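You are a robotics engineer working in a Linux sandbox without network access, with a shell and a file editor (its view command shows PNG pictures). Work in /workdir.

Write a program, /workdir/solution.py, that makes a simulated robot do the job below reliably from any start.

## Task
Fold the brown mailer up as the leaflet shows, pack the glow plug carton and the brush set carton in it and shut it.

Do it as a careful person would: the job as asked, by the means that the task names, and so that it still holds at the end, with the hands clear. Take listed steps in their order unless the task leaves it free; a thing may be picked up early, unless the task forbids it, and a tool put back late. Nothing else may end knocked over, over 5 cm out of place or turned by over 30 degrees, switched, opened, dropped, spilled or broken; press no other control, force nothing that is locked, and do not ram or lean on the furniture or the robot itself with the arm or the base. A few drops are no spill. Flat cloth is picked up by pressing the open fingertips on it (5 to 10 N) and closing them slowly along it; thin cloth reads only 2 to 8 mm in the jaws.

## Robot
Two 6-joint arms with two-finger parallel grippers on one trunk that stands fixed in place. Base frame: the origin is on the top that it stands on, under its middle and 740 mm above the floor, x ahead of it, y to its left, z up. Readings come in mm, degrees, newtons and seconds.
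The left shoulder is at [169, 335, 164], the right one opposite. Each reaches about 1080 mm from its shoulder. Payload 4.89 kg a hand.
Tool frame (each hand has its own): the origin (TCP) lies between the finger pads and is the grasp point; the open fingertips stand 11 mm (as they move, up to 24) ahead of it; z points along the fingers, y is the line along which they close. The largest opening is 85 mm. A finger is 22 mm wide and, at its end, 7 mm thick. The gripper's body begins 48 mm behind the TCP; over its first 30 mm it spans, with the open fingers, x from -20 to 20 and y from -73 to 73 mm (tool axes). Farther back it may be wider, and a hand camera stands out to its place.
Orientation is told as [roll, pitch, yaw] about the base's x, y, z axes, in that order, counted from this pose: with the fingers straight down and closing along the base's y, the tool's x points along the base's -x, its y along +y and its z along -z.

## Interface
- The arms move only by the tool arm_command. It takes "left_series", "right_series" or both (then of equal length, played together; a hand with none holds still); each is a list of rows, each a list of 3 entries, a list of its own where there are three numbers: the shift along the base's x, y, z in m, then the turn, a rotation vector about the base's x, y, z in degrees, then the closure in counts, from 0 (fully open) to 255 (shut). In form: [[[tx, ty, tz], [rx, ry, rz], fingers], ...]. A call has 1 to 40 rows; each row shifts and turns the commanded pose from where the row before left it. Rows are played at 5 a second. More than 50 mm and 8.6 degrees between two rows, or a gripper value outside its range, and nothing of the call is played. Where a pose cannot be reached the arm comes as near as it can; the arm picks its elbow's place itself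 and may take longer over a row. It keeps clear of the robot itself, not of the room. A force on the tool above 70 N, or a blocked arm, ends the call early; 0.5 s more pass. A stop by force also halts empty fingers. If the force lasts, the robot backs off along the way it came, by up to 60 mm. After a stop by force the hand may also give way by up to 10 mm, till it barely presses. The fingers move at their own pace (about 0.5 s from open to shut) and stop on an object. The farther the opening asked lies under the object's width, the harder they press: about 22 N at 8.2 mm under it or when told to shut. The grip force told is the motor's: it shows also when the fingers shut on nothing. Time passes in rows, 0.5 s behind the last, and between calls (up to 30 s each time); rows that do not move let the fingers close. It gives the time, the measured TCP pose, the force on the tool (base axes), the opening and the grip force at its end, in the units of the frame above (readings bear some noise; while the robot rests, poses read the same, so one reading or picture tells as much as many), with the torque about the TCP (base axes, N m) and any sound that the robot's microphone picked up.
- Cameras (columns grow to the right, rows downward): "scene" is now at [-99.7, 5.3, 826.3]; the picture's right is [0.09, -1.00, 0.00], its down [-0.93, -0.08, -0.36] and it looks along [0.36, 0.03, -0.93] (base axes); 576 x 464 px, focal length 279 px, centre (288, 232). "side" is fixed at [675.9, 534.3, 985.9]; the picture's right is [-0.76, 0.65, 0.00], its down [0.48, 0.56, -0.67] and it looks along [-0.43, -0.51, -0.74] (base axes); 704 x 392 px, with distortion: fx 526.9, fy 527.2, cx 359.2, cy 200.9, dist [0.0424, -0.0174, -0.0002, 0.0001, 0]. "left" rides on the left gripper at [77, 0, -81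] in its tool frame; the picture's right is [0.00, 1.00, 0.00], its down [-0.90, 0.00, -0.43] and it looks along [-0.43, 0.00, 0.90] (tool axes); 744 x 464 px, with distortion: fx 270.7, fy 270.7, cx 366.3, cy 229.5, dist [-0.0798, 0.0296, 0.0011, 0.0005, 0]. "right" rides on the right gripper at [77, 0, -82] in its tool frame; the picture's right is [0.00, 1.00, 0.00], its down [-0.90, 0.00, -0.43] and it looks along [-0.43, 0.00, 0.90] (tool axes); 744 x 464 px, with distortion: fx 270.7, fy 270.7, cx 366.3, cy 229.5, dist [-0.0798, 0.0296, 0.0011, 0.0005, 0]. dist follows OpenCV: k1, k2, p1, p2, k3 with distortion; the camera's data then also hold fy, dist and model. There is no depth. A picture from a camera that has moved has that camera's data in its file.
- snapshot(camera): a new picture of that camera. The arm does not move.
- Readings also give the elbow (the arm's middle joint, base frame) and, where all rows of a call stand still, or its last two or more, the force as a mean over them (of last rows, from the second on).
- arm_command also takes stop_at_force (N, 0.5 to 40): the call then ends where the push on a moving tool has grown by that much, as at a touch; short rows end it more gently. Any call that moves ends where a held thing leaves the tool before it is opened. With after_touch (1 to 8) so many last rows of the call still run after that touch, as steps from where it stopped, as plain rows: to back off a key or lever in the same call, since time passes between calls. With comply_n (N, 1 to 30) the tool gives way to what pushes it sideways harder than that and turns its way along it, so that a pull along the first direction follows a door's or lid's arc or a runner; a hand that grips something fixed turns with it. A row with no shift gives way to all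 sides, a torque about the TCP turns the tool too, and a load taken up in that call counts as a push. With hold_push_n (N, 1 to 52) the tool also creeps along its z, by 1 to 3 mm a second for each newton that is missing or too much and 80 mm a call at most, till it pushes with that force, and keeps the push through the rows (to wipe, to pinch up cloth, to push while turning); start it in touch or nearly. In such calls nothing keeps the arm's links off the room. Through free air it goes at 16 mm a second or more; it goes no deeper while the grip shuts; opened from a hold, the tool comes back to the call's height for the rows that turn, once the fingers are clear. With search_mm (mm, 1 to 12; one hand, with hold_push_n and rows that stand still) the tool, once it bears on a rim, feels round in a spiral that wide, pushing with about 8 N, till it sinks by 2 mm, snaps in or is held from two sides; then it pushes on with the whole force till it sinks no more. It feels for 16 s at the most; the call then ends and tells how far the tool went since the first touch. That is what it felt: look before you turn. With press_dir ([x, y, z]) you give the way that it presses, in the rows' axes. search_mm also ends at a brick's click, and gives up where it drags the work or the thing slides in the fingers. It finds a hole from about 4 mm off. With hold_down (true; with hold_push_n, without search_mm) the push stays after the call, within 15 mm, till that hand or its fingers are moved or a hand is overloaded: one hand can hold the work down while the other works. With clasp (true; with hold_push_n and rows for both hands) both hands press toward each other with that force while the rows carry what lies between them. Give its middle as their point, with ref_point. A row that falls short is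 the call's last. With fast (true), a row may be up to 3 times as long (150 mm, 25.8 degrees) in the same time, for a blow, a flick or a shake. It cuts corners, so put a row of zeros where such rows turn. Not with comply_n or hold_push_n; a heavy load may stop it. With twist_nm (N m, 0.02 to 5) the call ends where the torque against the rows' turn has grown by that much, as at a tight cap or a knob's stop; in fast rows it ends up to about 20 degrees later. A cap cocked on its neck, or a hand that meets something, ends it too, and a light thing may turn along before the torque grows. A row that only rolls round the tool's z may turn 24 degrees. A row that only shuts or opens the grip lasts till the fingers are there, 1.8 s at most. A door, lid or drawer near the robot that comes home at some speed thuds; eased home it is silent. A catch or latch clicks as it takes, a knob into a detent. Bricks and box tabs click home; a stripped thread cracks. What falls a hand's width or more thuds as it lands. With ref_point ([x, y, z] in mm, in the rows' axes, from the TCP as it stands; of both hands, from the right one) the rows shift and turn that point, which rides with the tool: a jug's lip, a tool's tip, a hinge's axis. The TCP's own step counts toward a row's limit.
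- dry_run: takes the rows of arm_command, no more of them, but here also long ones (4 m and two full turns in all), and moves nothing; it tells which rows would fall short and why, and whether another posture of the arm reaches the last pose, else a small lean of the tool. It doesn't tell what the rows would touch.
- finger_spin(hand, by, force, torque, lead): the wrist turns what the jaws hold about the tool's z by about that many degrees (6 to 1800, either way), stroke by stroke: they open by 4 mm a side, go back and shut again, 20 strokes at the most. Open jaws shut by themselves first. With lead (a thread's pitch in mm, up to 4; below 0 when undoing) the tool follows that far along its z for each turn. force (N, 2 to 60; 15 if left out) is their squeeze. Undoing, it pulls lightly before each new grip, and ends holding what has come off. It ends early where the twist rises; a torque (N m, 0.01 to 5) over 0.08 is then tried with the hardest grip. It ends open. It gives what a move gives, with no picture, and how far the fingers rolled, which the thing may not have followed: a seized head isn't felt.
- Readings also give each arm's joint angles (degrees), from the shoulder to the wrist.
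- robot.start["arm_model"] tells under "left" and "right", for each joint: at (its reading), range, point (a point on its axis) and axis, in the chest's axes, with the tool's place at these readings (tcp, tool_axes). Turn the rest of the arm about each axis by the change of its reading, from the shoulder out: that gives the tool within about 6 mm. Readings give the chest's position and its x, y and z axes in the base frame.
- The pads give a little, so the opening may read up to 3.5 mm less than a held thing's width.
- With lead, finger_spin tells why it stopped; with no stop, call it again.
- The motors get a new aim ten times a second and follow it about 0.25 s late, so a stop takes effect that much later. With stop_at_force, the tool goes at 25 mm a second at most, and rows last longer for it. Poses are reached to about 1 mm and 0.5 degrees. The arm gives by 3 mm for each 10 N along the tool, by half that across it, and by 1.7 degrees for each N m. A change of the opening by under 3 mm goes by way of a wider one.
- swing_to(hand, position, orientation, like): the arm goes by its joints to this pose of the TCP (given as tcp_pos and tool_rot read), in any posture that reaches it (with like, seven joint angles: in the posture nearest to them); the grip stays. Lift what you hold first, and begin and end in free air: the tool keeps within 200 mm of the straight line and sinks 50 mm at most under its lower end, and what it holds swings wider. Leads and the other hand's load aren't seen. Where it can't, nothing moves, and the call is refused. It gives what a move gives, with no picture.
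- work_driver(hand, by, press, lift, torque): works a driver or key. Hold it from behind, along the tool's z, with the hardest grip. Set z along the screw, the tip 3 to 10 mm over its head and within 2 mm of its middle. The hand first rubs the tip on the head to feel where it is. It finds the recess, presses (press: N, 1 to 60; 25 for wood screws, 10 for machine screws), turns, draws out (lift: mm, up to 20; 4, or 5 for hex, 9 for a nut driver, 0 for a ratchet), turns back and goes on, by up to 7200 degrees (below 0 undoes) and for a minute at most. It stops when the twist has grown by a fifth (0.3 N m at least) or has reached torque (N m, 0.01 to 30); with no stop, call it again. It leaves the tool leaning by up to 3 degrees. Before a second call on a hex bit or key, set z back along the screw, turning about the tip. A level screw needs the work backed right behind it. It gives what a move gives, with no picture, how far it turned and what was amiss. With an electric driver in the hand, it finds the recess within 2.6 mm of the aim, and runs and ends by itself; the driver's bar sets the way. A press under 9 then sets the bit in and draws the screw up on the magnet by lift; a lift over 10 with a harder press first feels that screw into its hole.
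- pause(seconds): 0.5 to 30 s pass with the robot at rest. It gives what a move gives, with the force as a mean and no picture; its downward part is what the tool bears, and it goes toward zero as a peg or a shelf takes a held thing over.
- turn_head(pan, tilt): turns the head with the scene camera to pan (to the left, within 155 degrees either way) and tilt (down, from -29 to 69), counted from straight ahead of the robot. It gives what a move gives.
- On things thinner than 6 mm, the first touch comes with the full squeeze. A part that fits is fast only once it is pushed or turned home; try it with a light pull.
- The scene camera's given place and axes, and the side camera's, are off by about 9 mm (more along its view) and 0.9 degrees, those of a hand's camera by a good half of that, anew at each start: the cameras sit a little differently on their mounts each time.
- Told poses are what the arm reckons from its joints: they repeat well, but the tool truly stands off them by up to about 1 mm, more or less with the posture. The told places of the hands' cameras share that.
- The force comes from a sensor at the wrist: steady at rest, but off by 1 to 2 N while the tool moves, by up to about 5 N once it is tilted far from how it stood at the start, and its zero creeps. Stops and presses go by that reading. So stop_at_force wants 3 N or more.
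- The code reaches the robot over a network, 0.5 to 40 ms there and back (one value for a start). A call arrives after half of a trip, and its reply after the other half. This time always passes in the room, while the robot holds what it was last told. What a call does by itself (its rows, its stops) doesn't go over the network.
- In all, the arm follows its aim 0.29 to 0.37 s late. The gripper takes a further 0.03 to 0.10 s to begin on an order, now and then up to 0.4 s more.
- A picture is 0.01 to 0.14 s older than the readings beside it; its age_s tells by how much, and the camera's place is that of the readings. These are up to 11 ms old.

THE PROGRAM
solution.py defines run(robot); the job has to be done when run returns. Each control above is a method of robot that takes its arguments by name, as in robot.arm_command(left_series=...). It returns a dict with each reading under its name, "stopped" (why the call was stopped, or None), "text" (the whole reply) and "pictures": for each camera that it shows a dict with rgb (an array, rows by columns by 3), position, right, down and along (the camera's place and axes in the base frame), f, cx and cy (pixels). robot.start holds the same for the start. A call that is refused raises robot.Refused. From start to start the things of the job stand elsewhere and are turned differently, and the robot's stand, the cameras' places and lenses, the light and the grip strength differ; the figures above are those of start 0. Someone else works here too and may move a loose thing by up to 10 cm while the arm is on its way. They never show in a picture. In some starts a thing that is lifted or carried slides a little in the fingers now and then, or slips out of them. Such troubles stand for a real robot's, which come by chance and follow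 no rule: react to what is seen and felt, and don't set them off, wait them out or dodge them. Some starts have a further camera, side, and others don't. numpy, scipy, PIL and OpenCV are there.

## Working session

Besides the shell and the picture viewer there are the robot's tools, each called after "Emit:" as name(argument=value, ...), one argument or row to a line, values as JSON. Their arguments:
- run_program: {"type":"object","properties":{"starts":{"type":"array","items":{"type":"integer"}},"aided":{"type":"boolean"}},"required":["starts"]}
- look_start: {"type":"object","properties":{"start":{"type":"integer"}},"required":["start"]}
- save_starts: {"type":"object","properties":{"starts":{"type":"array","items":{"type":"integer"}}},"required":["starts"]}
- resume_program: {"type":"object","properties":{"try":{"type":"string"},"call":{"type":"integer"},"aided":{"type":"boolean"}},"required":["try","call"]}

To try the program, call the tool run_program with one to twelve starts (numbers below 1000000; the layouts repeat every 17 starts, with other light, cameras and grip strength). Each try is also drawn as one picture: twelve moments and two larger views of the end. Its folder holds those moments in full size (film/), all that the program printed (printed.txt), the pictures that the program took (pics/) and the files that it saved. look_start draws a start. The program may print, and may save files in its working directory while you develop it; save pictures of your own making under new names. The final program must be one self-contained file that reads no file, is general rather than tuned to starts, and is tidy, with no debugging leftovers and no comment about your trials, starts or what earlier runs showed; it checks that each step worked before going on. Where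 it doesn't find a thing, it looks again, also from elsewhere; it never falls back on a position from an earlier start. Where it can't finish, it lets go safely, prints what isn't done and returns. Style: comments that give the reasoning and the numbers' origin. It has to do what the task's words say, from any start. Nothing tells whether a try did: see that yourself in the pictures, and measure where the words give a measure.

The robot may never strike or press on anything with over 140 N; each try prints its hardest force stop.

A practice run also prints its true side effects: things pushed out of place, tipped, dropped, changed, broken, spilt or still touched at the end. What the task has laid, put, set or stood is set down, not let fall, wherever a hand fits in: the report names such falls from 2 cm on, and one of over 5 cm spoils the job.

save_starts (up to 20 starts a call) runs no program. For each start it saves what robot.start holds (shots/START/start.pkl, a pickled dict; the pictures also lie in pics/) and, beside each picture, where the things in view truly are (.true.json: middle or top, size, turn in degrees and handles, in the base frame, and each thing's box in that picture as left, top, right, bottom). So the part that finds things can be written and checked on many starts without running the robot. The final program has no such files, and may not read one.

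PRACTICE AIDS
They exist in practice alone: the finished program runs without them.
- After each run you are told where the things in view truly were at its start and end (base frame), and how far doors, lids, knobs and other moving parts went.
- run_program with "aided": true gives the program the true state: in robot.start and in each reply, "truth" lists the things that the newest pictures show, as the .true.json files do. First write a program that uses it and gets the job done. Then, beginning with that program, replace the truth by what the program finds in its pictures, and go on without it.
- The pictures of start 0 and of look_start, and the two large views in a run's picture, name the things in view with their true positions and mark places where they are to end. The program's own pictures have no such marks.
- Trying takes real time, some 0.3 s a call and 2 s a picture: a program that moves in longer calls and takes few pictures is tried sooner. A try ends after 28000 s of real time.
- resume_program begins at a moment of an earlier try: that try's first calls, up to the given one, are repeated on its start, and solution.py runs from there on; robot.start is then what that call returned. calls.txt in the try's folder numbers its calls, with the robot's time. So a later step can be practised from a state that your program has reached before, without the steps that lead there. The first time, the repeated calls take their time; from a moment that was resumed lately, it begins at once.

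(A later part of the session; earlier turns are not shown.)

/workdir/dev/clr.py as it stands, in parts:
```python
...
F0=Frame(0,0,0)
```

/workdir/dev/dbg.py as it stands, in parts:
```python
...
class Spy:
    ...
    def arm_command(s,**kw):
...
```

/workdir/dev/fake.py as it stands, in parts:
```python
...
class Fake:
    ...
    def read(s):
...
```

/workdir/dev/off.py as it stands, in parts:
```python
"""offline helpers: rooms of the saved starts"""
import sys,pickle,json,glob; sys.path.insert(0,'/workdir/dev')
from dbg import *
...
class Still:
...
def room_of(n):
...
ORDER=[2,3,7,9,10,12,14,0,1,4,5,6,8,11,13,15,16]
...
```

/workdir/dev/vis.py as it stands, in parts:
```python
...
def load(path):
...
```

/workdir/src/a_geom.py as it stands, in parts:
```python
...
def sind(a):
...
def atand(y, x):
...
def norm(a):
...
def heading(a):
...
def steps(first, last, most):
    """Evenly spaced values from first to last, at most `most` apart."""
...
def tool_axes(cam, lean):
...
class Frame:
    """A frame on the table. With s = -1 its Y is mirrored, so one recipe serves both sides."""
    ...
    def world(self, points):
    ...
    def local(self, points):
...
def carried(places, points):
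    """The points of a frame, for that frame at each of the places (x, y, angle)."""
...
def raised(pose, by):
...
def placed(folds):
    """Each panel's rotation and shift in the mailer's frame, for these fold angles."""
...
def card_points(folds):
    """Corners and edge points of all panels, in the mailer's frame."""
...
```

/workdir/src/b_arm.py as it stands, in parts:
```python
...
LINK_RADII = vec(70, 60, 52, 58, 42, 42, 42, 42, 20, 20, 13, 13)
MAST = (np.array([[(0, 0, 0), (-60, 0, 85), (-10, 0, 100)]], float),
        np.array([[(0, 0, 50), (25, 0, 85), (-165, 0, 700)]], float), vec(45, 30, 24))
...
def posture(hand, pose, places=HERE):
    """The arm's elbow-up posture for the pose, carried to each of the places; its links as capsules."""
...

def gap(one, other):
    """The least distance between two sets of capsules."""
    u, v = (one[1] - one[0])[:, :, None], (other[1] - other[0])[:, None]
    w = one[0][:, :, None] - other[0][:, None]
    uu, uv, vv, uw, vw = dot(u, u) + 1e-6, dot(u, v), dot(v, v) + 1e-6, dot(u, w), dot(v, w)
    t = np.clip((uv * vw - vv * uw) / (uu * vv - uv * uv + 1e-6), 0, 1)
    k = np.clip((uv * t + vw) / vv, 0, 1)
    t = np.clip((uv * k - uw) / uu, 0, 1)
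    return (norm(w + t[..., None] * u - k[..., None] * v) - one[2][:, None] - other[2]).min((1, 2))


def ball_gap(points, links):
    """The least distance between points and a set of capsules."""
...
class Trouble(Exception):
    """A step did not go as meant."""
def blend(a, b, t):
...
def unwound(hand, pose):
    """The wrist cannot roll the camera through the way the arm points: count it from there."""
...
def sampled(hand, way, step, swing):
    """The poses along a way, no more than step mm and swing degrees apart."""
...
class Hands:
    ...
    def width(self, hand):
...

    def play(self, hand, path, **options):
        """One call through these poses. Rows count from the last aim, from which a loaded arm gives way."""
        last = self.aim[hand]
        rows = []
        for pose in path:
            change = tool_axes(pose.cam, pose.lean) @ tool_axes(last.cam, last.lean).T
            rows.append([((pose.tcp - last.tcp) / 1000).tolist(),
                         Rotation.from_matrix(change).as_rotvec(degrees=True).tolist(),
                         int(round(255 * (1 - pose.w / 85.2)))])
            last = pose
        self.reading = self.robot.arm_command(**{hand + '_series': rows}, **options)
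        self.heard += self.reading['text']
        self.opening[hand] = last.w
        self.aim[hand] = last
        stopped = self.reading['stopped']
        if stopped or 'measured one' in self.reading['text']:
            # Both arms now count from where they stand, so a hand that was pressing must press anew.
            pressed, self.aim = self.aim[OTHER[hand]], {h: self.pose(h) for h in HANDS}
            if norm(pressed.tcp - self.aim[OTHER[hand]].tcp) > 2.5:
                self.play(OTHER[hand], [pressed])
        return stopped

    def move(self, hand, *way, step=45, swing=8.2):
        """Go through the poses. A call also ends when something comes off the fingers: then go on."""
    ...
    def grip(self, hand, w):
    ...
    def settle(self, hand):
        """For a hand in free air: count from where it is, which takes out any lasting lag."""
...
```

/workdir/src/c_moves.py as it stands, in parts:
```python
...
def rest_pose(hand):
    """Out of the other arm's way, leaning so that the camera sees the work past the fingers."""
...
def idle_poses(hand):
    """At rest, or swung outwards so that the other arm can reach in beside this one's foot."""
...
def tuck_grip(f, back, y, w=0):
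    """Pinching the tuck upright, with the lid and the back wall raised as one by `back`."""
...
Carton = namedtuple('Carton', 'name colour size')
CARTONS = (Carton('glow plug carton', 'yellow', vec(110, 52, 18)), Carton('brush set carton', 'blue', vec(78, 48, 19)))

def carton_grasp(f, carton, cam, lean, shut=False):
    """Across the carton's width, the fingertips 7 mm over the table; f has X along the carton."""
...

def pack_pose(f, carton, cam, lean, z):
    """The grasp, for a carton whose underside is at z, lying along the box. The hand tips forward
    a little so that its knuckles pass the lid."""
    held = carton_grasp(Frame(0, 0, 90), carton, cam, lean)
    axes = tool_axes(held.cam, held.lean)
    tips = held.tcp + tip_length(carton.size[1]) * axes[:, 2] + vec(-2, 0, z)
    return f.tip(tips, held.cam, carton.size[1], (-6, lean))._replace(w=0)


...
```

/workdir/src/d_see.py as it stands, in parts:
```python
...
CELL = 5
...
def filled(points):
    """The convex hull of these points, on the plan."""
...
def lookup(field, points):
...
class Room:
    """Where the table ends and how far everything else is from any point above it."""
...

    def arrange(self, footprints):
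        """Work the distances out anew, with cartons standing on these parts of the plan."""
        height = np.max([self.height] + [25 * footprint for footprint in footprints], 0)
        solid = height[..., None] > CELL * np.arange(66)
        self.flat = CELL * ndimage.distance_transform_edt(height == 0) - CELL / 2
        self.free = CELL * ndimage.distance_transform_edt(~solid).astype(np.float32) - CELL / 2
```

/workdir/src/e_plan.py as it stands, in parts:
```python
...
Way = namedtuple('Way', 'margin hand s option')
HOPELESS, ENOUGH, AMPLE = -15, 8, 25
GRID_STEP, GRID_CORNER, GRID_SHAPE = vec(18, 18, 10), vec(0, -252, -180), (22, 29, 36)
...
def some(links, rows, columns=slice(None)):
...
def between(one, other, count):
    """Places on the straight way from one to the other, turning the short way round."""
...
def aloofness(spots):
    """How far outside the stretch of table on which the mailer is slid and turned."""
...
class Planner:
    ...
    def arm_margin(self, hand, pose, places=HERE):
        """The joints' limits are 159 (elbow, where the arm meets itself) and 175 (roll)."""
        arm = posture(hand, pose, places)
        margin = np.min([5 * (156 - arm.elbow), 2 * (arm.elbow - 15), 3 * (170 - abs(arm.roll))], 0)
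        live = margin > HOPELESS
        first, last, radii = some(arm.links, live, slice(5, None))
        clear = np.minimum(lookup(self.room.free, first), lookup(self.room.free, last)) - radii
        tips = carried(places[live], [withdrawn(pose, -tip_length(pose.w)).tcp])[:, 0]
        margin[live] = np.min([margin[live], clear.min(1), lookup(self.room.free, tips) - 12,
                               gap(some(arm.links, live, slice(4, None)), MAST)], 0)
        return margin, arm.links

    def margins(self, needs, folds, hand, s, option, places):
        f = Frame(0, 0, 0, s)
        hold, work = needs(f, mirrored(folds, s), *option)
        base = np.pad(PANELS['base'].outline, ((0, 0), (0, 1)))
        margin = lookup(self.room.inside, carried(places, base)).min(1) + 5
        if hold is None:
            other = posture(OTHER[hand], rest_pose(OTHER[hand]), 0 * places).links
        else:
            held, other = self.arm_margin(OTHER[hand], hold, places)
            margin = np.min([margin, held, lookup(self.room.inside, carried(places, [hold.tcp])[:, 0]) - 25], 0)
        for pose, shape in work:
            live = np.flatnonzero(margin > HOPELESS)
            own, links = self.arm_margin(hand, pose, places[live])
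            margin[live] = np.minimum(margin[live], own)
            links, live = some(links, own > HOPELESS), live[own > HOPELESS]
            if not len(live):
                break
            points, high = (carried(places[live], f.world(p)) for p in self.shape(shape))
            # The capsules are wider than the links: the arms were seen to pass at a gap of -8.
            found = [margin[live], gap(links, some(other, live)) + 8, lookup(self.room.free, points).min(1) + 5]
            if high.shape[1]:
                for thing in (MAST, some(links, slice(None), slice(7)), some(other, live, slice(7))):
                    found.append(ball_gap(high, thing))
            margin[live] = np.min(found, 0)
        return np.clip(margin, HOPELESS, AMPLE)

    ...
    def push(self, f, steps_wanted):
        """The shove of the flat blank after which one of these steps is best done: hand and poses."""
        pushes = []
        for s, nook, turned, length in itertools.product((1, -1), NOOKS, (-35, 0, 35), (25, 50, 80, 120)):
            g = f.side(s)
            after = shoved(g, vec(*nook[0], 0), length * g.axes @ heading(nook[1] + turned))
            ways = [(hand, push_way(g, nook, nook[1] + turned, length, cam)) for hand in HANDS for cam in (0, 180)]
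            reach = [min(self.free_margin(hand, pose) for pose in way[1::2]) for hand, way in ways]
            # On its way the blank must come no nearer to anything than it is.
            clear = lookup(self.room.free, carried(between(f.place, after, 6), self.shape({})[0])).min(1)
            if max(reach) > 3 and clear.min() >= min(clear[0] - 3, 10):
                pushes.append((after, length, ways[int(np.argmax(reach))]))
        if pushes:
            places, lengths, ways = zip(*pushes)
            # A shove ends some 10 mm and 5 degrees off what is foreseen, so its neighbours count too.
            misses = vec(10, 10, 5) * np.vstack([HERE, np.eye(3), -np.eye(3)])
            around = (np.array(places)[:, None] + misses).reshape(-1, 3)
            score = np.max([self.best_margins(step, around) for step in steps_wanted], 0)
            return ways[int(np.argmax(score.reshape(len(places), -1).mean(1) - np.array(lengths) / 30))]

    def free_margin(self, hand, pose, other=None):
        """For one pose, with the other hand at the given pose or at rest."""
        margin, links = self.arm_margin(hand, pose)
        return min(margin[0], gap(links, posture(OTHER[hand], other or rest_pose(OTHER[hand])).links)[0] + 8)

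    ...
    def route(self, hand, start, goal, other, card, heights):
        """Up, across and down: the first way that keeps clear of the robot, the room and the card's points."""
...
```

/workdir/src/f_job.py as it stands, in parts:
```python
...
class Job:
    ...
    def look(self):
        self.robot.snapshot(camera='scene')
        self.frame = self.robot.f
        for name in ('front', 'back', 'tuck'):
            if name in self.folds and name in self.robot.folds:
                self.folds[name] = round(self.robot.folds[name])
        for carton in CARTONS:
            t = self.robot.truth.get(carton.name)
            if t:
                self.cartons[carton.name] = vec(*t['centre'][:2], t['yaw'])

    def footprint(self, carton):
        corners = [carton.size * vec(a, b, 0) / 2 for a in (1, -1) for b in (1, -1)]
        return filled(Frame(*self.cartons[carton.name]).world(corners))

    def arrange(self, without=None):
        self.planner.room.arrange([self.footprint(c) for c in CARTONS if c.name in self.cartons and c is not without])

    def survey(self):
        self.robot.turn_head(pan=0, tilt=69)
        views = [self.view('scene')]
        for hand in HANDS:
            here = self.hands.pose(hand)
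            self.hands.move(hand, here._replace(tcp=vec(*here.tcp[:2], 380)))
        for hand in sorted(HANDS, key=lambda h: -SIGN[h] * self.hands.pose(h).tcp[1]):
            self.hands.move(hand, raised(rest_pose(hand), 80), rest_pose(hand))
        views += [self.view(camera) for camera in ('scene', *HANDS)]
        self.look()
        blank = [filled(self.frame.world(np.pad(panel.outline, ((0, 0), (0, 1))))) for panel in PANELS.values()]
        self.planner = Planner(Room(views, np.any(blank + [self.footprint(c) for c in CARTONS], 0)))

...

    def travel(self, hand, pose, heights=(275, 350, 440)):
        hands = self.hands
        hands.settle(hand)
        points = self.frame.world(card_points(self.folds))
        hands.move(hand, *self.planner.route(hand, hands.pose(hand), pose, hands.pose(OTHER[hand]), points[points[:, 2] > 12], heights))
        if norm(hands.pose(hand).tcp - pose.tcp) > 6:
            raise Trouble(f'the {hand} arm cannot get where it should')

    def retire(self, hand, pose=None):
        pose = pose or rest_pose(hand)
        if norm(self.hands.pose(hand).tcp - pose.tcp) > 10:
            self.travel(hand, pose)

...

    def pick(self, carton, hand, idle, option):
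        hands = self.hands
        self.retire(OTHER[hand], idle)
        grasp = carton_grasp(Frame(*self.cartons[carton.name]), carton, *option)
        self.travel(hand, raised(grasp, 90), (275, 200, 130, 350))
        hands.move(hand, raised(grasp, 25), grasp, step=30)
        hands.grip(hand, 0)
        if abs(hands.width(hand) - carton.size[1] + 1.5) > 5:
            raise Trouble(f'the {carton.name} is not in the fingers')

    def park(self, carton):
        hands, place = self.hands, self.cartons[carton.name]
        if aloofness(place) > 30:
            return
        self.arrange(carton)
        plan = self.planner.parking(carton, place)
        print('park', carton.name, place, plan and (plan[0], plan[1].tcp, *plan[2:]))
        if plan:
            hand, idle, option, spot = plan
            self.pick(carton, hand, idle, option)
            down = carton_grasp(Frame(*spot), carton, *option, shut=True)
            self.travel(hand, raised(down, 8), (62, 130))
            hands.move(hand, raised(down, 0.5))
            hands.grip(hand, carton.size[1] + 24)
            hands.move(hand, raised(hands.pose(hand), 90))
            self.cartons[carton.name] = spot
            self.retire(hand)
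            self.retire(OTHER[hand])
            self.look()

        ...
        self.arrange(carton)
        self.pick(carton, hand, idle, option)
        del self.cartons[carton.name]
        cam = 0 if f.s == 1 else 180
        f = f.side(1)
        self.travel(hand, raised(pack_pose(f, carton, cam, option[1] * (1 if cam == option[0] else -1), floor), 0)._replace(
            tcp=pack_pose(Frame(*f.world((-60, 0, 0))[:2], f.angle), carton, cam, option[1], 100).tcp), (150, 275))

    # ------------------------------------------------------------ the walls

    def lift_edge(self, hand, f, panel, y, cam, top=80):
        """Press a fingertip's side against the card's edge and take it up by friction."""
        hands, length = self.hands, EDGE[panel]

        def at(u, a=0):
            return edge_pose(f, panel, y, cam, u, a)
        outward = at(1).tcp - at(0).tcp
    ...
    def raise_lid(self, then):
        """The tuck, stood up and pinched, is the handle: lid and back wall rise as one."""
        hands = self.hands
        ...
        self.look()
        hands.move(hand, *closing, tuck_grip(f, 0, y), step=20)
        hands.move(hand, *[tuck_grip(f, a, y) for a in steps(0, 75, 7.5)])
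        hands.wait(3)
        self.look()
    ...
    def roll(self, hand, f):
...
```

Emit:
run_program(
  starts=[6,11],
  aided=true,
)

```text
start 6: the program ran to its end; ended at 89 s after 503 calls; force stops 0; side effects: none; picture: runs/062_start6/film.png
truly, at the start (base frame, mm): brown mailer middle [236.0, 11.0, 2.0], turned 74.0 degrees; glow plug carton middle [267.0, -333.0, 9.0], turned -135.0 degrees; brown mailer inside top [232.0, 12.0, 3.0], turned 74.0 degrees; brush set carton middle [226.0, 299.0, 10.0], turned -132.0 degrees; brown mailer right front ear middle [348.0, 95.0, 2.0], turned to -0.0 degrees (shut 90.0, open 0.0); brown mailer right inner wall middle [289.0, 198.0, 2.0], turned to 0.0 degrees (shut 90.0, open 0.0); brown mailer right wall top middle [279.0, 164.0, 2.0], turned to 0.0 degrees (shut 90.0, open 0.0); brown mailer right outer wall middle [269.0, 130.0, 2.0], turned to -0.0 degrees (shut 90.0, open 0.0); brown mailer front wall middle [319.0, -13.0, 2.0], turned to 0.0 degrees (shut 90.0, open 0.0)
truly, at the end (base frame, mm): brown mailer middle [236.0, 11.0, 2.0], turned 74.0 degrees; glow plug carton middle [267.0, -333.0, 9.0], turned -135.0 degrees; brown mailer inside top [232.0, 12.0, 3.0], turned 74.0 degrees; brush set carton middle [226.0, 299.0, 10.0], turned -132.0 degrees; brown mailer back wall middle [152.0, 35.0, 2.0], turned to -0.0 degrees (shut 90.0, open 0.0); brown mailer front wall middle [319.0, -13.0, 2.0], turned to 0.0 degrees (shut 90.0, open 0.0); brown mailer left outer wall middle [202.0, -108.0, 2.0], turned to -0.0 degrees (shut 90.0, open 0.0); brown mailer left back ear middle [123.0, -73.0, 2.0], turned to 0.0 degrees (shut 90.0, open 0.0); brown mailer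 left front ear middle [287.0, -119.0, 2.0], turned to -0.0 degrees (shut 90.0, open 0.0); brown mailer right outer wall middle [269.0, 130.0, 2.0], turned to -0.0 degrees (shut 90.0, open 0.0); brown mailer left wall top middle [192.0, -142.0, 2.0], turned to 0.0 degrees (shut 90.0, open 0.0); brown mailer right back ear middle [184.0, 141.0, 2.0], turned to 0.0 degrees (shut 90.0, open 0.0); brown mailer right front ear middle [348.0, 95.0, 2.0], turned to -0.0 degrees (shut 90.0, open 0.0); brown mailer lid middle [71.0, 58.0, 2.0], turned to -0.0 degrees (shut 90.0, open 0.0); brown mailer right wall top middle [279.0, 164.0, 2.0], turned to 0.0 degrees (shut 90.0, open 0.0); brown mailer left inner wall middle [182.0, -176.0, 2.0], turned to 0.0 degrees (shut 90.0, open 0.0)
truly, parts that move: brown mailer right front ear turns from 90 (shut) to 0 (open) degrees: -0 at the start, -0 to -0 on the way, -0 at the end; brown mailer right inner wall turns from 90 (shut) to 0 (open) degrees: 0 at the start, 0 to 0 on the way, 0 at the end; brown mailer right wall top turns from 90 (shut) to 0 (open) degrees: 0 at the start, 0 to 0 on the way, 0 at the end; brown mailer right outer wall turns from 90 (shut) to 0 (open) degrees: -0 at the start, -0 to -0 on the way, -0 at the end; brown mailer front wall turns from 90 (shut) to 0 (open) degrees: 0 at the start, 0 to 0 on the way, 0 at the end; brown mailer left inner wall turns from 90 (shut) to 0 (open) degrees: 0 at the start, 0 to 0 on the way, 0 at the end; brown mailer left front ear turns from 90 (shut) to 0 (open) degrees: -0 at the start, -0 to -0 on the way, -0 at the end; brown mailer left wall top turns from 90 (shut) to 0 (open) degrees: 0 at the start, 0 to 0 on the way, 0 at the end
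#14 34s r23 tip[ 43.4 -71.6 150.9] F[-2.  -1.7 -1. ] w0.0 oF[0.6 0.2 1.4] el74 j7 -102 right hand out of reach, approached as far as the arm can: row 22 (row 22: the arm would meet the other arm; short by 34.0 mm and 0.0 degrees)
#15 37s r22 tip[116.9 -71.9 252.7] F[-1.4 -0.1 -1. ] w0.0 oF[ 0.3 -0.4  1.8] el83 j7 -42 right hand out of reach, approached as far as the arm can: row 13 (row 13: the arm would meet the other arm; short by 6.0 mm and 7.0 degrees)
#16 39s r24 tip[116.9 -71.8 252.6] F[-1.1 -0.  -0.6] w0.0 oF[-0.2 -0.6  1.8] el83 j7 -42 right hand out of reach, approached as far as the arm can: row 2 (row 2: the arm would meet the other arm; short by 12.0 mm and 8.0 degrees)
332

start 11: the program ran to its end; ended at 104 s after 491 calls; force stops 0; side effects: none; picture: runs/062_start11/film.png
truly, at the start (base frame, mm): brown mailer middle [265.0, -36.0, 2.0], turned 112.0 degrees; glow plug carton middle [169.0, -330.0, 9.0], turned -170.0 degrees; brown mailer inside top [261.0, -38.0, 3.0], turned 112.0 degrees; brush set carton middle [178.0, 301.0, 10.0], turned -63.0 degrees; brown mailer front wall middle [345.0, -3.0, 2.0], turned to 0.0 degrees (shut 90.0, open 0.0); brown mailer right front ear middle [302.0, 99.0, 2.0], turned to -0.0 degrees (shut 90.0, open 0.0); brown mailer left front ear middle [386.0, -107.0, 2.0], turned to -0.0 degrees (shut 90.0, open 0.0)
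truly, at the end (base frame, mm): brown mailer middle [265.0, -36.0, 2.0], turned 112.0 degrees; glow plug carton middle [169.0, -330.0, 9.0], turned -170.0 degrees; brown mailer inside top [261.0, -38.0, 3.0], turned 112.0 degrees; brush set carton middle [178.0, 301.0, 10.0], turned -63.0 degrees; brown mailer right outer wall middle [218.0, 78.0, 2.0], turned to -0.0 degrees (shut 90.0, open 0.0); brown mailer right back ear middle [144.0, 35.0, 2.0], turned to 0.0 degrees (shut 90.0, open 0.0); brown mailer right wall top middle [205.0, 111.0, 2.0], turned to 0.0 degrees (shut 90.0, open 0.0); brown mailer right inner wall middle [191.0, 144.0, 2.0], turned to 0.0 degrees (shut 90.0, open 0.0); brown mailer right front ear middle [302.0, 99.0, 2.0], turned to -0.0 degrees (shut 90.0, open 0.0); brown mailer right lid wing middle [67.0, -6.0, 2.0], turned to 0.0 degrees (shut 90.0, open 0.0); brown mailer back wall middle [185.0, -69.0, 2.0], turned to -0.0 degrees (shut 90.0, open 0.0); brown mailer front wall middle [345.0, -3.0, 2.0], turned to 0.0 degrees (shut 90.0, open 0.0); brown mailer lid middle [106.0, -101.0, 2.0], turned to -0.0 degrees (shut 90.0, open 0.0); brown mailer left back ear middle [229.0, -171.0, 2.0], turned to 0.0 degrees (shut 90.0, open 0.0); brown mailer tuck flap middle [31.0, -132.0, 2.0], turned to -0.0 degrees (shut 90.0, open 0.0); brown mailer left outer wall middle [312.0, -150.0, 2.0], turned to -0.0 degrees (shut 90.0, open 0.0)
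truly, parts that move: brown mailer front wall turns from 90 (shut) to 0 (open) degrees: 0 at the start, 0 to 0 on the way, 0 at the end; brown mailer right front ear turns from 90 (shut) to 0 (open) degrees: -0 at the start, -0 to -0 on the way, -0 at the end; brown mailer left front ear turns from 90 (shut) to 0 (open) degrees: -0 at the start, -0 to -0 on the way, -0 at the end; brown mailer left inner wall turns from 90 (shut) to 0 (open) degrees: 0 at the start, 0 to 0 on the way, 0 at the end; brown mailer left wall top turns from 90 (shut) to 0 (open) degrees: 0 at the start, 0 to 0 on the way, 0 at the end; brown mailer left back ear turns from 90 (shut) to 0 (open) degrees: 0 at the start, 0 to 0 on the way, 0 at the end; brown mailer left outer wall turns from 90 (shut) to 0 (open) degrees: -0 at the start, -0 to -0 on the way, -0 at the end; brown mailer left lid wing turns from 90 (shut) to 0 (open) degrees: 0 at the start, 0 to 0 on the way, 0 at the end
#15 44s r36 tip[  86.5 -133.9  256.2] F[-0.3  0.3 -0.3] w59.8 oF[ 0.6 -0.4 -1.2] el107 j7 40 right hand out of reach, approached as far as the arm can: row 25 (row 25: the arm would meet the other arm; short by 5.0 mm and 8.0 degrees)
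#23 87s r31 tip[  -5.8 -156.4  332.6] F[ 1.6  0.8 -1.1] w0.0 oF[ 0.1 -0.5 -1.4] el41 j7 60 right hand out of reach, approached as far as the arm can: row 22 (row 22: the arm would meet the other arm; short by 4.0 mm and 4.0 degrees)
275
```

```bash
cd /workdir; cat > /tmp/b.py <<'E'
import sys; sys.path.insert(0,'/workdir/dev')
from off import *
import collections
D=sum([pickle.load(open(f,'rb')) for f in glob.glob('runs/062*/bound.pkl')],[])
N='base shoulder upper elbow fore wrist1 wrist2 body knuck cam fA fB'.split()
def pair(one,other):
    return np.array([[gap(some(one,slice(None),slice(i,i+1)),some(other,slice(None),slice(k,k+1)))[0] for k in range(len(other[2]))] for i in range(len(one[2]))])
res=collections.defaultdict(list)
for ok,bad,idle,why,short,phi,cam,z,lean,d in D:
    A=posture('left',Pose(*bad)); L=A.links; R=posture('right',Pose(*idle)).links
    G=pair(L,R); M=pair(L,MAST)[2:]
    i,k=np.unravel_index(G.argmin(),G.shape); a,b=np.unravel_index(M.argmin(),M.shape)
    if 'other' in why: res[('other',*sorted((N[i].replace('fB','fA'),N[k].replace('fB','fA'))))].append(G.min())
    elif 'body' in why: res[('body',N[a+2],b)].append(M.min())
    else: res[(why,)].append(A.elbow[0] if 'joint 7' not in why else A.roll[0])
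for k,v in sorted(res.items()): print(k,len(v),np.percentile(v,[0,25,50,75,100]))
E
python3 /tmp/b.py
```

```text
('body', 'body', np.int64(2)) 2 [10.9 11.5 12.2 12.9 13.6]
('body', 'cam', np.int64(2)) 1 [-17.6 -17.6 -17.6 -17.6 -17.6]
('body', 'upper', np.int64(0)) 1 [211.2 211.2 211.2 211.2 211.2]
('joint 6 at its end (1 is at the shoulder)',) 21 [ 79.  112.4 119.8 134.6 147.3]
('other', 'body', 'body') 93 [-32.9  -8.1  -1.5   6.6  21.2]
('other', 'body', 'cam') 94 [-56.8 -32.8 -16.9  -9.6  -0.8]
('other', 'body', 'elbow') 1 [23.7 23.7 23.7 23.7 23.7]
('other', 'body', 'fA') 44 [-34.2  -6.4  -3.5  -1.   14.3]
('other', 'body', 'knuck') 176 [-50.9 -21.5  -7.6  -2.9  17.6]
('other', 'body', 'wrist1') 7 [ 5.4 16.7 25.9 30.  34.4]
('other', 'body', 'wrist2') 67 [-14.2  -9.8  -5.9   1.   18.7]
('other', 'cam', 'cam') 1 [1.5 1.5 1.5 1.5 1.5]
('other', 'cam', 'fA') 2 [-22.8 -22.8 -22.7 -22.6 -22.6]
('other', 'cam', 'fore') 1 [4.4 4.4 4.4 4.4 4.4]
('other', 'cam', 'knuck') 10 [-36.2 -35.6 -13.3  -5.8  -2.6]
('other', 'cam', 'wrist1') 6 [-10.7   8.6  14.2  15.3  18.1]
('other', 'cam', 'wrist2') 15 [-18.9 -10.8  -6.3  -4.    3.2]
('other', 'fA', 'knuck') 13 [-27.7 -25.6 -17.8  -8.4  18.6]
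('other', 'fA', 'wrist1') 2 [ 9.4 10.7 12.  13.3 14.6]
('other', 'fA', 'wrist2') 5 [-5.8 -4.4 -1.5 -1.2  1.2]
('other', 'knuck', 'knuck') 12 [-35.1 -32.7 -28.  -19.2  -9.7]
('other', 'knuck', 'wrist1') 4 [-5.6  6.2 15.2 21.  23.1]
('other', 'knuck', 'wrist2') 23 [-7.9 -5.5 -3.6 -0.1  6. ]
('other', 'wrist1', 'wrist2') 6 [ 3.3 14.8 16.4 16.9 17.3]
```

```bash
cd /workdir; python3 - <<'E'
import re
def sub(path,old,new,count=1):
    s=open(path).read(); assert old in s,(path,old); open(path,'w').write(s.replace(old,new,count))
B='src/b_arm.py'
sub(B,'''MAST = (np''','''# What the robot's own guard keeps free round each link, as dry runs tell it.
GUARD = vec(28, 25, 25, 22, 18, 22, 0, -8, -8, -8, -8, -8)
GUARDS = np.maximum.outer(GUARD, GUARD)
MAST = (np''')
sub(B,'''def gap(one, other):''','''def gap(one, other, guard=0):''')
sub(B,'''- one[2][:, None] - other[2]).min((1, 2))


def ball''','''- one[2][:, None] - other[2] - guard).min((1, 2))


def ball''')
sub(B,'''    def play(self, hand, path, **options):
        """One call through these poses. Rows count from the last aim, from which a loaded arm gives way."""
        last = self.aim[hand]
        rows = []
        for pose in path:
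            change = tool_axes(pose.cam, pose.lean) @ tool_axes(last.cam, last.lean).T
            rows.append([((pose.tcp - last.tcp) / 1000).tolist(),
                         Rotation.from_matrix(change).as_rotvec(degrees=True).tolist(),
                         int(round(255 * (1 - pose.w / 85.2)))])
            last = pose
        self.reading = self.robot.arm_command(**{hand + '_series': rows}, **options)
        self.heard += self.reading['text']
        self.opening[hand] = last.w
        self.aim[hand] = last
''','''    def series(self, hand, path):
        """Rows count from the last aim, from which a loaded arm gives way."""
        rows = []
        for last, pose in zip([self.aim[hand], *path], path):
            change = tool_axes(pose.cam, pose.lean) @ tool_axes(last.cam, last.lean).T
            rows.append([((pose.tcp - last.tcp) / 1000).tolist(),
                         Rotation.from_matrix(change).as_rotvec(degrees=True).tolist(),
                         int(round(255 * (1 - pose.w / 85.2)))])
        return {hand + '_series': rows}

    def can(self, hand, *way):
        """Whether the robot's own check lets the hand go this way."""
        path = sampled(hand, [self.aim[hand], *way], 110, 25)
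        return 'would fall short' not in self.robot.dry_run(**self.series(hand, path[:40]))['text']

    def play(self, hand, path, **options):
        self.reading = self.robot.arm_command(**self.series(hand, path), **options)
        self.heard += self.reading['text']
        self.opening[hand] = path[-1].w
        self.aim[hand] = path[-1]
''')
P='src/e_plan.py'
sub(P,'''                               gap(some(arm.links, live, slice(4, None)), MAST)], 0)''','''                               gap(some(arm.links, live, slice(4, None)), MAST, 8),
                               gap(some(arm.links, live, slice(7, None)), some(arm.links, live, slice(3)), 20)], 0)''')
sub(P,'''            # The capsules are wider than the links: the arms were seen to pass at a gap of -8.
            found = [margin[live], gap(links, some(other, live)) + 8,''','''            found = [margin[live], gap(links, some(other, live), GUARDS),''')
s=open(P).read()
s=s[:s.index('    def free_margin(')]+'''    def free_margin(self, hand, poses, other=None, places=HERE):
        """For these poses, carried to each of the places, with the other hand at the given pose or at rest."""
        other = posture(OTHER[hand], other or rest_pose(OTHER[hand]), 0 * places).links
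        margin = np.full(len(places), float(AMPLE))
        for pose in poses:
            own, links = self.arm_margin(hand, pose, places)
            margin = np.min([margin, own, gap(links, other, GUARDS)], 0)
        return margin

    def grasps(self, carton, places):
        """For a carton at each of the places, the ways to pick it up and what each is worth."""
        ways, worth = [], []
        for hand, cam, lean in itertools.product(HANDS, (0, 180), (0, 15, -15, 30, -30)):
            grasp = carton_grasp(Frame(0, 0, 0), carton, cam, lean)
            for i, idle in enumerate(idle_poses(OTHER[hand])):
                margin = self.free_margin(hand, [grasp, raised(grasp, 45)], idle, places)
                ways.append(Grasp(hand, idle, cam, lean))
                worth.append(np.where(margin > 0, 10 + np.minimum(margin, 15) - abs(lean) / 6 - i, margin))
        return ways, np.array(worth)

    def parking(self, carton, grasp):
        """A free spot outside the folding's stretch, on the hand's own side if may be; or None."""
        room = self.room
        free = room.mat & (room.inside > 65) & (room.flat > 90)
        spots = PLAN[::4, ::4][free[::4, ::4]]
        spots = spots[(spots[:, 0] > 100) & (aloofness(spots) > 0) & (norm(abs(spots) - vec(60, 420, 0)) > 200)]
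        spots = np.vstack([spots + turned * UP for turned in range(0, 360, 20)])
        held = carton_grasp(Frame(0, 0, 0), carton, grasp.cam, grasp.lean)
        margin = self.free_margin(grasp.hand, [held, raised(held, 45)], None, spots)
        roll = abs(posture(grasp.hand, held, spots).roll)
        score = 4 * margin - roll / 5 - norm(spots[:, :2] - vec(300, SIGN[grasp.hand] * 480)) / 6
        return spots[np.argmax(np.where(margin > 5, score, -np.inf))] if (margin > 5).any() else None

    def nudges(self, carton, place):
        """The shoves that bring a carton from beside an arm's foot to where it can be picked up, best first."""
        f = Frame(*place)
        shoves = list(itertools.product((0, 90, 180, 270), (40, 70, 100)))
        after = np.array([place + length * heading(f.angle + way) for way, length in shoves])
        outward = f.local(f.origin + heading(atand(place[1] - 420 * np.sign(place[1]), place[0] - 60)))[:2]
        found = []
        for (way, length), there, worth in zip(shoves, after, self.grasps(carton, after)[1].max(0)):
            passed = carried(between(place, there, 5), carton_corners(carton))
            clear = lookup(self.room.flat, passed).min(1)
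            if clear.min() < min(clear[0] - 3, 10) or lookup(self.room.inside, there) < 45:
                continue
            for hand, cam, lean in itertools.product(HANDS, (90, -90, 0, 180), (0, 20, 35)):
                poses = carton_shove(f, carton, way, length, way + cam, lean * outward)
                for i, idle in enumerate(idle_poses(OTHER[hand])):
                    margin = self.free_margin(hand, poses[:3], idle)[0]
                    if margin > -8:
                        found.append((worth + min(margin, 10) - length / 20 - i / 2 - 2 * (cam % 180 == 0), hand, idle, poses))
        return [nudge[1:] for nudge in sorted(found, key=lambda nudge: -nudge[0])]

    def routes(self, hand, start, goal, other, card, heights):
        """Up, across and down: first the ways that keep clear of the robot, the room and the card's points."""
        def over(pose, height):
            least = min(5, self.free_margin(hand, [pose], other)[0] - 3)
            for rise in steps(0, max(0, height - pose.tcp[2]), 40)[1:]:
                if self.free_margin(hand, [raised(pose, rise)], other)[0] < least:
                    break
                top = rise
            return raised(pose, locals().get('top', 0))
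        tight = []
        for via, height in itertools.product((None, (330, 0), (400, SIGN[hand] * 280), (220, 0), (480, 0)), heights):
            way = [over(start, height), over(goal, height)]
            if via:
                way.insert(1, blend(*(unwound(hand, pose) for pose in way), 0.5)._replace(tcp=vec(*via, height)))
            poses = sampled(hand, way, 45, 20)[:-1]
            margin = self.free_margin(hand, poses, other)[0]
            if len(card) and poses:
                margin = min(margin, *(ball_gap(card[None], posture(hand, pose).links)[0] for pose in poses))
            if margin >= 5:
                yield [*way, goal]
            elif margin > HOPELESS:
                tight.append((margin, [*way, goal]))
        yield from (way for _, way in sorted(tight, key=lambda route: -route[0]))
'''
s=s.replace('''            least = min(5, self.free_margin(hand, [pose], other)[0] - 3)
''','''            least, top = min(5, self.free_margin(hand, [pose], other)[0] - 3), 0
''').replace("locals().get('top', 0)","top")
s=s.replace("min(self.free_margin(hand, pose) for pose in way[1::2])","self.free_margin(hand, way[1::2])[0]")
s=s.replace("HOPELESS, ENOUGH","Grasp = namedtuple('Grasp', 'hand idle cam lean')\nHOPELESS, ENOUGH",1)
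open(P,'w').write(s)
M='src/c_moves.py'
sub(M,'''def pack_pose(''','''def carton_corners(carton):
    return carton.size * vec((1, 1, 0), (1, -1, 0), (-1, -1, 0), (-1, 1, 0)) / 2


def carton_shove(f, carton, direction, length, cam, lean):
    """The shut fingers push through the carton's middle."""
    ahead = heading(direction)
    touch = -(abs(ahead) @ carton.size / 2 + 9) * ahead + (5 + 11 * sind(norm(lean))) * UP
    start, end = (f.tip(touch + by * ahead, cam, 0, lean) for by in (-12, length))
    return [raised(start, 45), start, end, raised(f.tip(touch + (length - 12) * ahead, cam, 0, lean), 45)]


def pack_pose(''')
E
cat dev/clr.py
```

```text
"""clearance of the gripper's point cloud from the panels"""
import sys; sys.path.insert(0,'/workdir/dev')
from dbg import *
from geo import cloud
def pdist(P,n,T):
    R,t=T[n]; q=(P-t)@R; out=np.array(PANELS[n].outline,float); e=np.roll(out,-1,0)-out
    d=q[:,None,:2]-out; k=np.clip((d*e).sum(-1)/(e*e).sum(-1),0,1); de=np.linalg.norm(d-k[...,None]*e,axis=-1).min(1)
    cr=d[...,0]*e[:,1]-d[...,1]*e[:,0]; de[(cr>0).all(1)|(cr<0).all(1)]=0
    return np.hypot(de,q[:,2]-1.5).min()-1.5
def wcloud(p): R=tool_axes(p.cam,p.lean); return {k:p.tcp+v@R.T for k,v in cloud(p.w).items()}
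def clear(p,folds,lim=8,skip=()):
    T=placed(folds); out=[]
    for k,P in wcloud(p).items():
        if P[:,2].min()<lim and k!='pad': out.append((round(P[:,2].min()),k+'-table'))
        for n in PANELS:
            if n in skip: continue
            d=pdist(P,n,T)
            if d<lim: out.append((round(d),k+'-'+short(n)))
    return ' '.join(f'{b}:{a}' for a,b in sorted(out))
def between(p,q):
    from scipy.spatial import cKDTree
    return round(cKDTree(np.vstack(list(wcloud(p).values()))).query(np.vstack(list(wcloud(q).values())))[0].min())
F0=Frame(0,0,0)
```

```bash
cd /workdir; cat > /tmp/c.py <<'E'
import sys; sys.path.insert(0,'/workdir/dev')
from clr import *
def folds(t):
    d={'front':90,'back':90,'tuck':t}
    for s in (1,-1): d.update({('front ear',s):90,('back ear',s):90,('wing',s):90,('outer',s):90,('top',s):90,('inner',s):90})
    return d
for t in (40,60):
  for w in (50,60):
    for x,z,l in ((-70,92,18),(-25,92,18),(-15,92,18),(-8,85,18),(-4,70,15),(-2,50,10),(0,38,8),(0,28,6),(2,28,6),(2,24,6),(3,24,8)):
        print(t,w,x,z,l,clear(F0.tip((x,0,z),90,w,(-l,0)),folds(t),6))
E
python3 /tmp/c.py
```

```text
40 50 -70 92 18 
40 50 -25 92 18 
40 50 -15 92 18 
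40 50 -8 85 18 
40 50 -4 70 15 
40 50 -2 50 10 cam-w+:1 link-lid:2 body-tuck:3
40 50 0 38 8 body-tuck:-1 link-lid:-1 cam-w+:1 link-front:1
40 50 0 28 6 body-tuck:-1 link-front:-1 link-lid:-1 cam-w+:1
40 50 2 28 6 body-tuck:-1 link-front:-1 link-lid:-1 cam-w+:1
40 50 2 24 6 link-front:-1 link-lid:-1 body-tuck:0 cam-w+:1 link-back:6
40 50 3 24 8 body-tuck:-1 link-front:-1 link-lid:-1 cam-w+:1
40 60 -70 92 18 
40 60 -25 92 18 
40 60 -15 92 18 
40 60 -8 85 18 
40 60 -4 70 15 
40 60 -2 50 10 link-lid:0 cam-w+:1 link-front:2 body-tuck:4
40 60 0 38 8 body-tuck:-1 link-front:-1 link-lid:-1 cam-w+:1
40 60 0 28 6 link-front:-1 link-lid:-1 body-tuck:0 cam-w+:1 link-back:5
40 60 2 28 6 body-tuck:-1 link-front:-1 link-lid:-1 cam-w+:1 link-back:4
40 60 2 24 6 body-tuck:-1 link-front:-1 link-lid:-1 cam-w+:1 link-back:2
40 60 3 24 8 body-tuck:-1 link-front:-1 link-lid:-1 cam-w+:1 link-back:3
60 50 -70 92 18 
60 50 -25 92 18 link-tuck:-1
60 50 -15 92 18 link-tuck:-1
60 50 -8 85 18 link-tuck:-1 body-tuck:4
60 50 -4 70 15 body-tuck:1
60 50 -2 50 10 body-tuck:-1 cam-w+:1 link-lid:2
60 50 0 38 8 link-lid:-1 body-tuck:0 cam-w+:1 link-front:1
60 50 0 28 6 body-tuck:-1 link-front:-1 link-lid:-1 cam-w+:1
60 50 2 28 6 body-tuck:-1 link-front:-1 link-lid:-1 cam-w+:1
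60 50 2 24 6 body-tuck:-1 link-front:-1 link-lid:-1 cam-w+:1 link-back:6
60 50 3 24 8 body-tuck:-1 link-front:-1 link-lid:-1 cam-w+:1
60 60 -70 92 18 
60 60 -25 92 18 link-tuck:0
60 60 -15 92 18 link-tuck:-1
60 60 -8 85 18 link-tuck:-1 body-tuck:3
60 60 -4 70 15 body-tuck:-1
60 60 -2 50 10 body-tuck:-1 link-lid:0 cam-w+:1 link-front:2
60 60 0 38 8 body-tuck:-1 link-front:-1 link-lid:-1 cam-w+:1
60 60 0 28 6 body-tuck:-1 link-front:-1 link-lid:-1 cam-w+:1 link-back:5
60 60 2 28 6 body-tuck:-1 link-front:-1 link-lid:-1 cam-w+:1 link-back:4
60 60 2 24 6 body-tuck:-1 link-front:-1 link-lid:-1 cam-w+:1 link-back:2
60 60 3 24 8 body-tuck:-1 link-front:-1 link-lid:-1 cam-w+:1 link-back:3
```

```bash
cd /workdir; python3 - <<'E'
P='src/f_job.py'
s=open(P).read()
a=s.index('    def travel('); b=s.index('    def retire(')
s=s[:a]+'''    def travel(self, hand, pose, heights=(275, 350, 440)):
        hands = self.hands
        hands.settle(hand)
        points = self.frame.world(card_points(self.folds))
        routes = self.planner.routes(hand, hands.pose(hand), pose, hands.pose(OTHER[hand]), points[points[:, 2] > 12], heights)
        way = next((way for way in routes if hands.can(hand, *way)), None)
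        if way:
            hands.move(hand, *way)
        if norm(hands.pose(hand).tcp - pose.tcp) > 6:
            raise Trouble(f'the {hand} arm finds no way to where it should go')

'''+s[b:]
a=s.index('    def footprint('); b=s.index('    def survey(')
s=s[:a]+'''    def footprint(self, carton):
        return filled(Frame(*self.cartons[carton]).world(carton_corners(carton)))

    def blank(self):
        """The part of the plan that the mailer covers."""
        return np.any([filled(self.frame.world(np.pad(PANELS[name].outline, ((0, 0), (0, 1))) @ rotation.T + shift))
                       for name, (rotation, shift) in placed(self.folds).items()], 0)

    def arrange(self, handled=None):
        """Tell the planner what is in the way: of the mailer, or else of the carton that is handled."""
        self.planner.room.arrange([self.footprint(carton) for carton in self.cartons if carton != handled],
                                  handled and self.blank())

'''+s[b:]
s=s.replace("self.cartons[carton.name] = vec(","self.cartons[carton] = vec(")
s=s.replace('''        blank = [filled(self.frame.world(np.pad(panel.outline, ((0, 0), (0, 1))))) for panel in PANELS.values()]
        self.planner = Planner(Room(views, np.any(blank + [self.footprint(c) for c in CARTONS], 0)))''','''        self.planner = Planner(Room(views, np.any([self.blank()] + [self.footprint(c) for c in self.cartons], 0)))''')
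a=s.index('    def pick('); b=s.index('    # ------------------------------------------------------------ the walls')
s=s[:a]+'''    def reach(self, hand, idle, poses):
        """Bring the hand to the first of these low poses, if it can go through them all."""
        try:
            self.retire(OTHER[hand], idle)
            self.travel(hand, poses[0], (150, 90, 275, 350))
        except Trouble:
            return False
        return self.hands.can(hand, *poses[1:])

    def pick(self, carton):
        """Take the carton up, first shoving it to where that can be done. Returns the grasp."""
        hands = self.hands
        for _ in range(6):
            self.arrange(carton)
            place = self.cartons[carton]
            grasps, worth = self.planner.grasps(carton, place[None])
            for grasp in [grasps[i] for i in np.argsort(-worth[:, 0])[:3] if worth[i, 0] > 0]:
                pose = carton_grasp(Frame(*place), carton, grasp.cam, grasp.lean)
                print('grasp', carton.name, place, grasp.hand, grasp.idle.tcp, grasp[2:], worth.max())
                if self.reach(grasp.hand, grasp.idle, [raised(pose, 45), pose]):
                    hands.move(grasp.hand, raised(pose, 20), pose, step=25)
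                    hands.grip(grasp.hand, 0)
                    if abs(hands.width(grasp.hand) - carton.size[1] + 1) < 5:
                        return grasp
                    hands.move(grasp.hand, pose, raised(pose, 45))
                    break
            else:
                hand, _, poses = next((nudge for nudge in self.planner.nudges(carton, place)[:5] if self.reach(*nudge)), (None,) * 3)
                if not hand:
                    break
                print('nudge', carton.name, place, hand, poses[2].tcp - poses[1].tcp)
                hands.move(hand, *poses[1:], step=15)
                self.retire(hand)
            self.look()
        raise Trouble(f'the {carton.name} could not be picked up')

    def park(self, carton):
        """Put the carton out of the blank's way, where it is easily picked up again."""
        hands = self.hands
        while aloofness(self.cartons[carton]) < 0 or self.planner.grasps(carton, self.cartons[carton][None])[1].max() < 10:
            grasp = self.pick(carton)
            hand, spot = grasp.hand, self.planner.parking(carton, grasp)
            print('park', spot)
            down = carton_grasp(Frame(*spot), carton, grasp.cam, grasp.lean, shut=True)
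            self.travel(hand, raised(down, 26), (55, 130))
            hands.move(hand, raised(down, 0.5), step=13)
            hands.grip(hand, carton.size[1] + 24)
            hands.move(hand, raised(hands.pose(hand), 45))
            self.cartons[carton] = spot
            self.retire(hand)
            self.retire(OTHER[hand])
            self.look()
            self.arrange(carton)

'''+s[b:]
s=s.replace('''        hands.move(hand, *[tuck_grip(f, a, y) for a in steps(0, 75, 7.5)])''','''        hands.move(hand, *[tuck_grip(f, a, y) for a in steps(0, 75, 7.5)])''')
open(P,'w').write(s)
def sub(path,old,new,count=1):
    s=open(path).read(); assert old in s,(path,old); open(path,'w').write(s.replace(old,new,count))
sub('src/c_moves.py',"CARTONS = (Carton('glow plug carton', 'yellow', vec(110, 52, 18)), Carton('brush set carton', 'blue', vec(78, 48, 19)))","CARTONS = (Carton('glow plug carton', 'yellow', (110, 52, 18)), Carton('brush set carton', 'blue', (78, 48, 19)))")
sub('src/c_moves.py',"return carton.size * vec((1, 1, 0)","return vec(*carton.size) * vec((1, 1, 0)")
sub('src/d_see.py','''    def arrange(self, footprints):
        """Work the distances out anew, with cartons standing on these parts of the plan."""''','''    def arrange(self, footprints, blank=None):
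        """Work the distances out anew, with cartons and the flat blank on these parts of the plan."""''')
sub('src/d_see.py','''        self.flat = CELL * ndimage.distance_transform_edt(height == 0) - CELL / 2''','''        taken = height > 0 if blank is None else (height > 0) | blank
        self.flat = CELL * ndimage.distance_transform_edt(~taken) - CELL / 2''')
sub('src/f_job.py','''        while aloofness(self.cartons[carton]) < 0 or''','''        self.arrange(carton)
        while aloofness(self.cartons[carton]) < 0 or''')
E
cat > /tmp/g.py <<'E'
import sys; sys.path.insert(0,'/workdir/dev')
from off import *
for n in ORDER:
    room,f,T,v=room_of(n); d,_=start(n); j=Job(Still(d)); j.frame=f; j.planner=P=Planner(room)
    for c in CARTONS: t=T[c.name]; j.cartons[c]=vec(*t['centre'][:2],t['yaw'])
    for c in CARTONS:
        j.arrange(c); t0=time.time(); G,W=P.grasps(c,j.cartons[c][None]); i=W.argmax(); g=G[i]
        s=f'{n} {c.name[:4]} {j.cartons[c]} W{W.max():.0f} {g.hand} idle{i%4} {g[2:]}'
        if W.max()<=0:
            N=P.nudges(c,j.cartons[c]); s+=f' NUDGES {len(N)}'
            if N:
                h,idle,ps=N[0]; sh=ps[2].tcp-ps[1].tcp; sh*=1-12/norm(sh); j.cartons[c]=j.cartons[c]+sh
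                G,W=P.grasps(c,j.cartons[c][None]); g=G[W.argmax()]; s+=f' {h} {sh} m{P.free_margin(h,ps[:3],idle)[0]:.0f} lean{norm(ps[0].lean):.0f} -> W{W.max():.0f} {g.hand} {g[2:]}'
        spot=P.parking(c,g); s+=f' park {spot}'
        if spot is not None: j.cartons[c]=spot; s+=f' W{P.grasps(c,spot[None])[1].max():.0f}'
        print(s,f'{time.time()-t0:.1f}s')
E
python3 /tmp/g.py
```

```text
2 glow [ 137.  196. -138.] W22 right idle3 (0, 0) park [ 360. -490.  140.] W25 0.4s
2 brus [ 231. -367.   88.] W20 left idle3 (0, 15) park [340. 470. 300.] W22 0.4s
3 glow [168. 168.  19.] W23 right idle2 (0, 0) park [ 380. -490.  140.] W25 0.3s
3 brus [ 247. -380.  -92.] W22 left idle1 (0, 15) park [ 500. -430.  120.] W25 0.3s
7 glow [ 291.  394. -128.] W24 right idle1 (0, 0) park [ 380. -450.  160.] W25 0.4s
7 brus [ 188. -169.  -38.] W23 left idle2 (0, 0) park [360. 490. 220.] W25 0.3s
9 glow [ 95. 190.  65.] W23 right idle2 (180, 0) park [ 400. -490.  320.] W25 0.3s
9 brus [ 271. -415.  157.] W24 left idle1 (180, 0) park [440. 390.  20.] W25 0.3s
10 glow [173. 218.   7.] W22 right idle3 (0, 0) park [ 420. -490.  140.] W25 0.3s
10 brus [ 308. -332. -130.] W24 left idle1 (0, 0) park [380. 430. 200.] W25 0.3s
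12 glow [ 295.  311. -126.] W24 right idle1 (0, 0) park [ 380. -390.  160.] W25 0.4s
12 brus [  22. -226.  -38.] W23 left idle2 (0, 0) park [360. 510. 220.] W25 0.4s
14 glow [ 140.  260. -116.] W22 right idle3 (0, 0) park [ 380. -490.  140.] W25 0.3s
14 brus [ 289. -406. -130.] W24 left idle1 (0, 0) park [460. 390. 200.] W25 0.3s
0 glow [ 171. -321.  -67.] W6 left idle3 (180, -30) park [ 320. -390.  240.] W24 0.3s
0 brus [103. 297.  42.] W-10 right idle2 (0, -30) NUDGES 166 right [-52.  -46.8   0. ] m14 lean20 -> W23 right (180, 0) park None 2.4s
1 glow [ 192. -322.   45.] W22 left idle3 (0, 0) park [260. 650. 260.] W25 0.3s
1 brus [224. 393. -39.] W20 left idle0 (0, 30) park [ 340. -390.   80.] W24 0.3s
4 glow [  21. -252.  -81.] W23 left idle2 (180, 0) park None 0.1s
4 brus [ 99. 272. 163.] W17 right idle3 (0, -30) park None 0.1s
5 glow [  99. -287.  131.] W4 left idle2 (180, 30) park [ 280. -390.   40.] W24 0.3s
5 brus [205. 428.  87.] W-21 left idle0 (0, 30) NUDGES 124 left [ -5.2 -99.9   0. ] m25 lean35 -> W20 right (0, -15) park None 2.2s
6 glow [ 267. -333. -135.] W24 left idle1 (0, 0) park [340. 510. 220.] W25 0.3s
6 brus [ 226.  299. -132.] W22 right idle3 (0, 0) park [ 340. -490.  140.] W22 0.3s
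8 glow [ 247. -419.  176.] W22 left idle1 (0, -15) park None 0.1s
8 brus [ 132.  274. -132.] W18 right idle2 (0, 30) park None 0.1s
11 glow [ 169. -330. -170.] W20 left idle3 (180, -15) park [320. 430. 140.] W24 0.3s
11 brus [178. 301. -63.] W22 right idle3 (0, 0) park None 0.1s
13 glow [ 112. -272.   48.] W22 left idle3 (0, 0) park [340. 530. 220.] W25 0.3s
13 brus [166. 279. 174.] W22 right idle3 (180, 0) park None 0.1s
15 glow [ 266. -332.  114.] W22 left idle3 (0, 0) park None 0.1s
15 brus [  73.  288. -100.] W20 right idle2 (0, 15) park None 0.1s
16 glow [ 167. -331.  106.] W-3 left idle3 (0, 30) NUDGES 170 left [-19.3  67.3   0. ] m23 lean35 -> W22 left (0, 0) park None 3.0s
16 brus [291. 323. -96.] W24 right idle1 (0, 0) park None 0.1s
```

```bash
cd /workdir; python3 dev/off.py; python3 - <<'E'
from PIL import Image
im=Image.open('/workdir/pics/t.png'); print(im.size)
E
```

```text
(1700, 1080)
```

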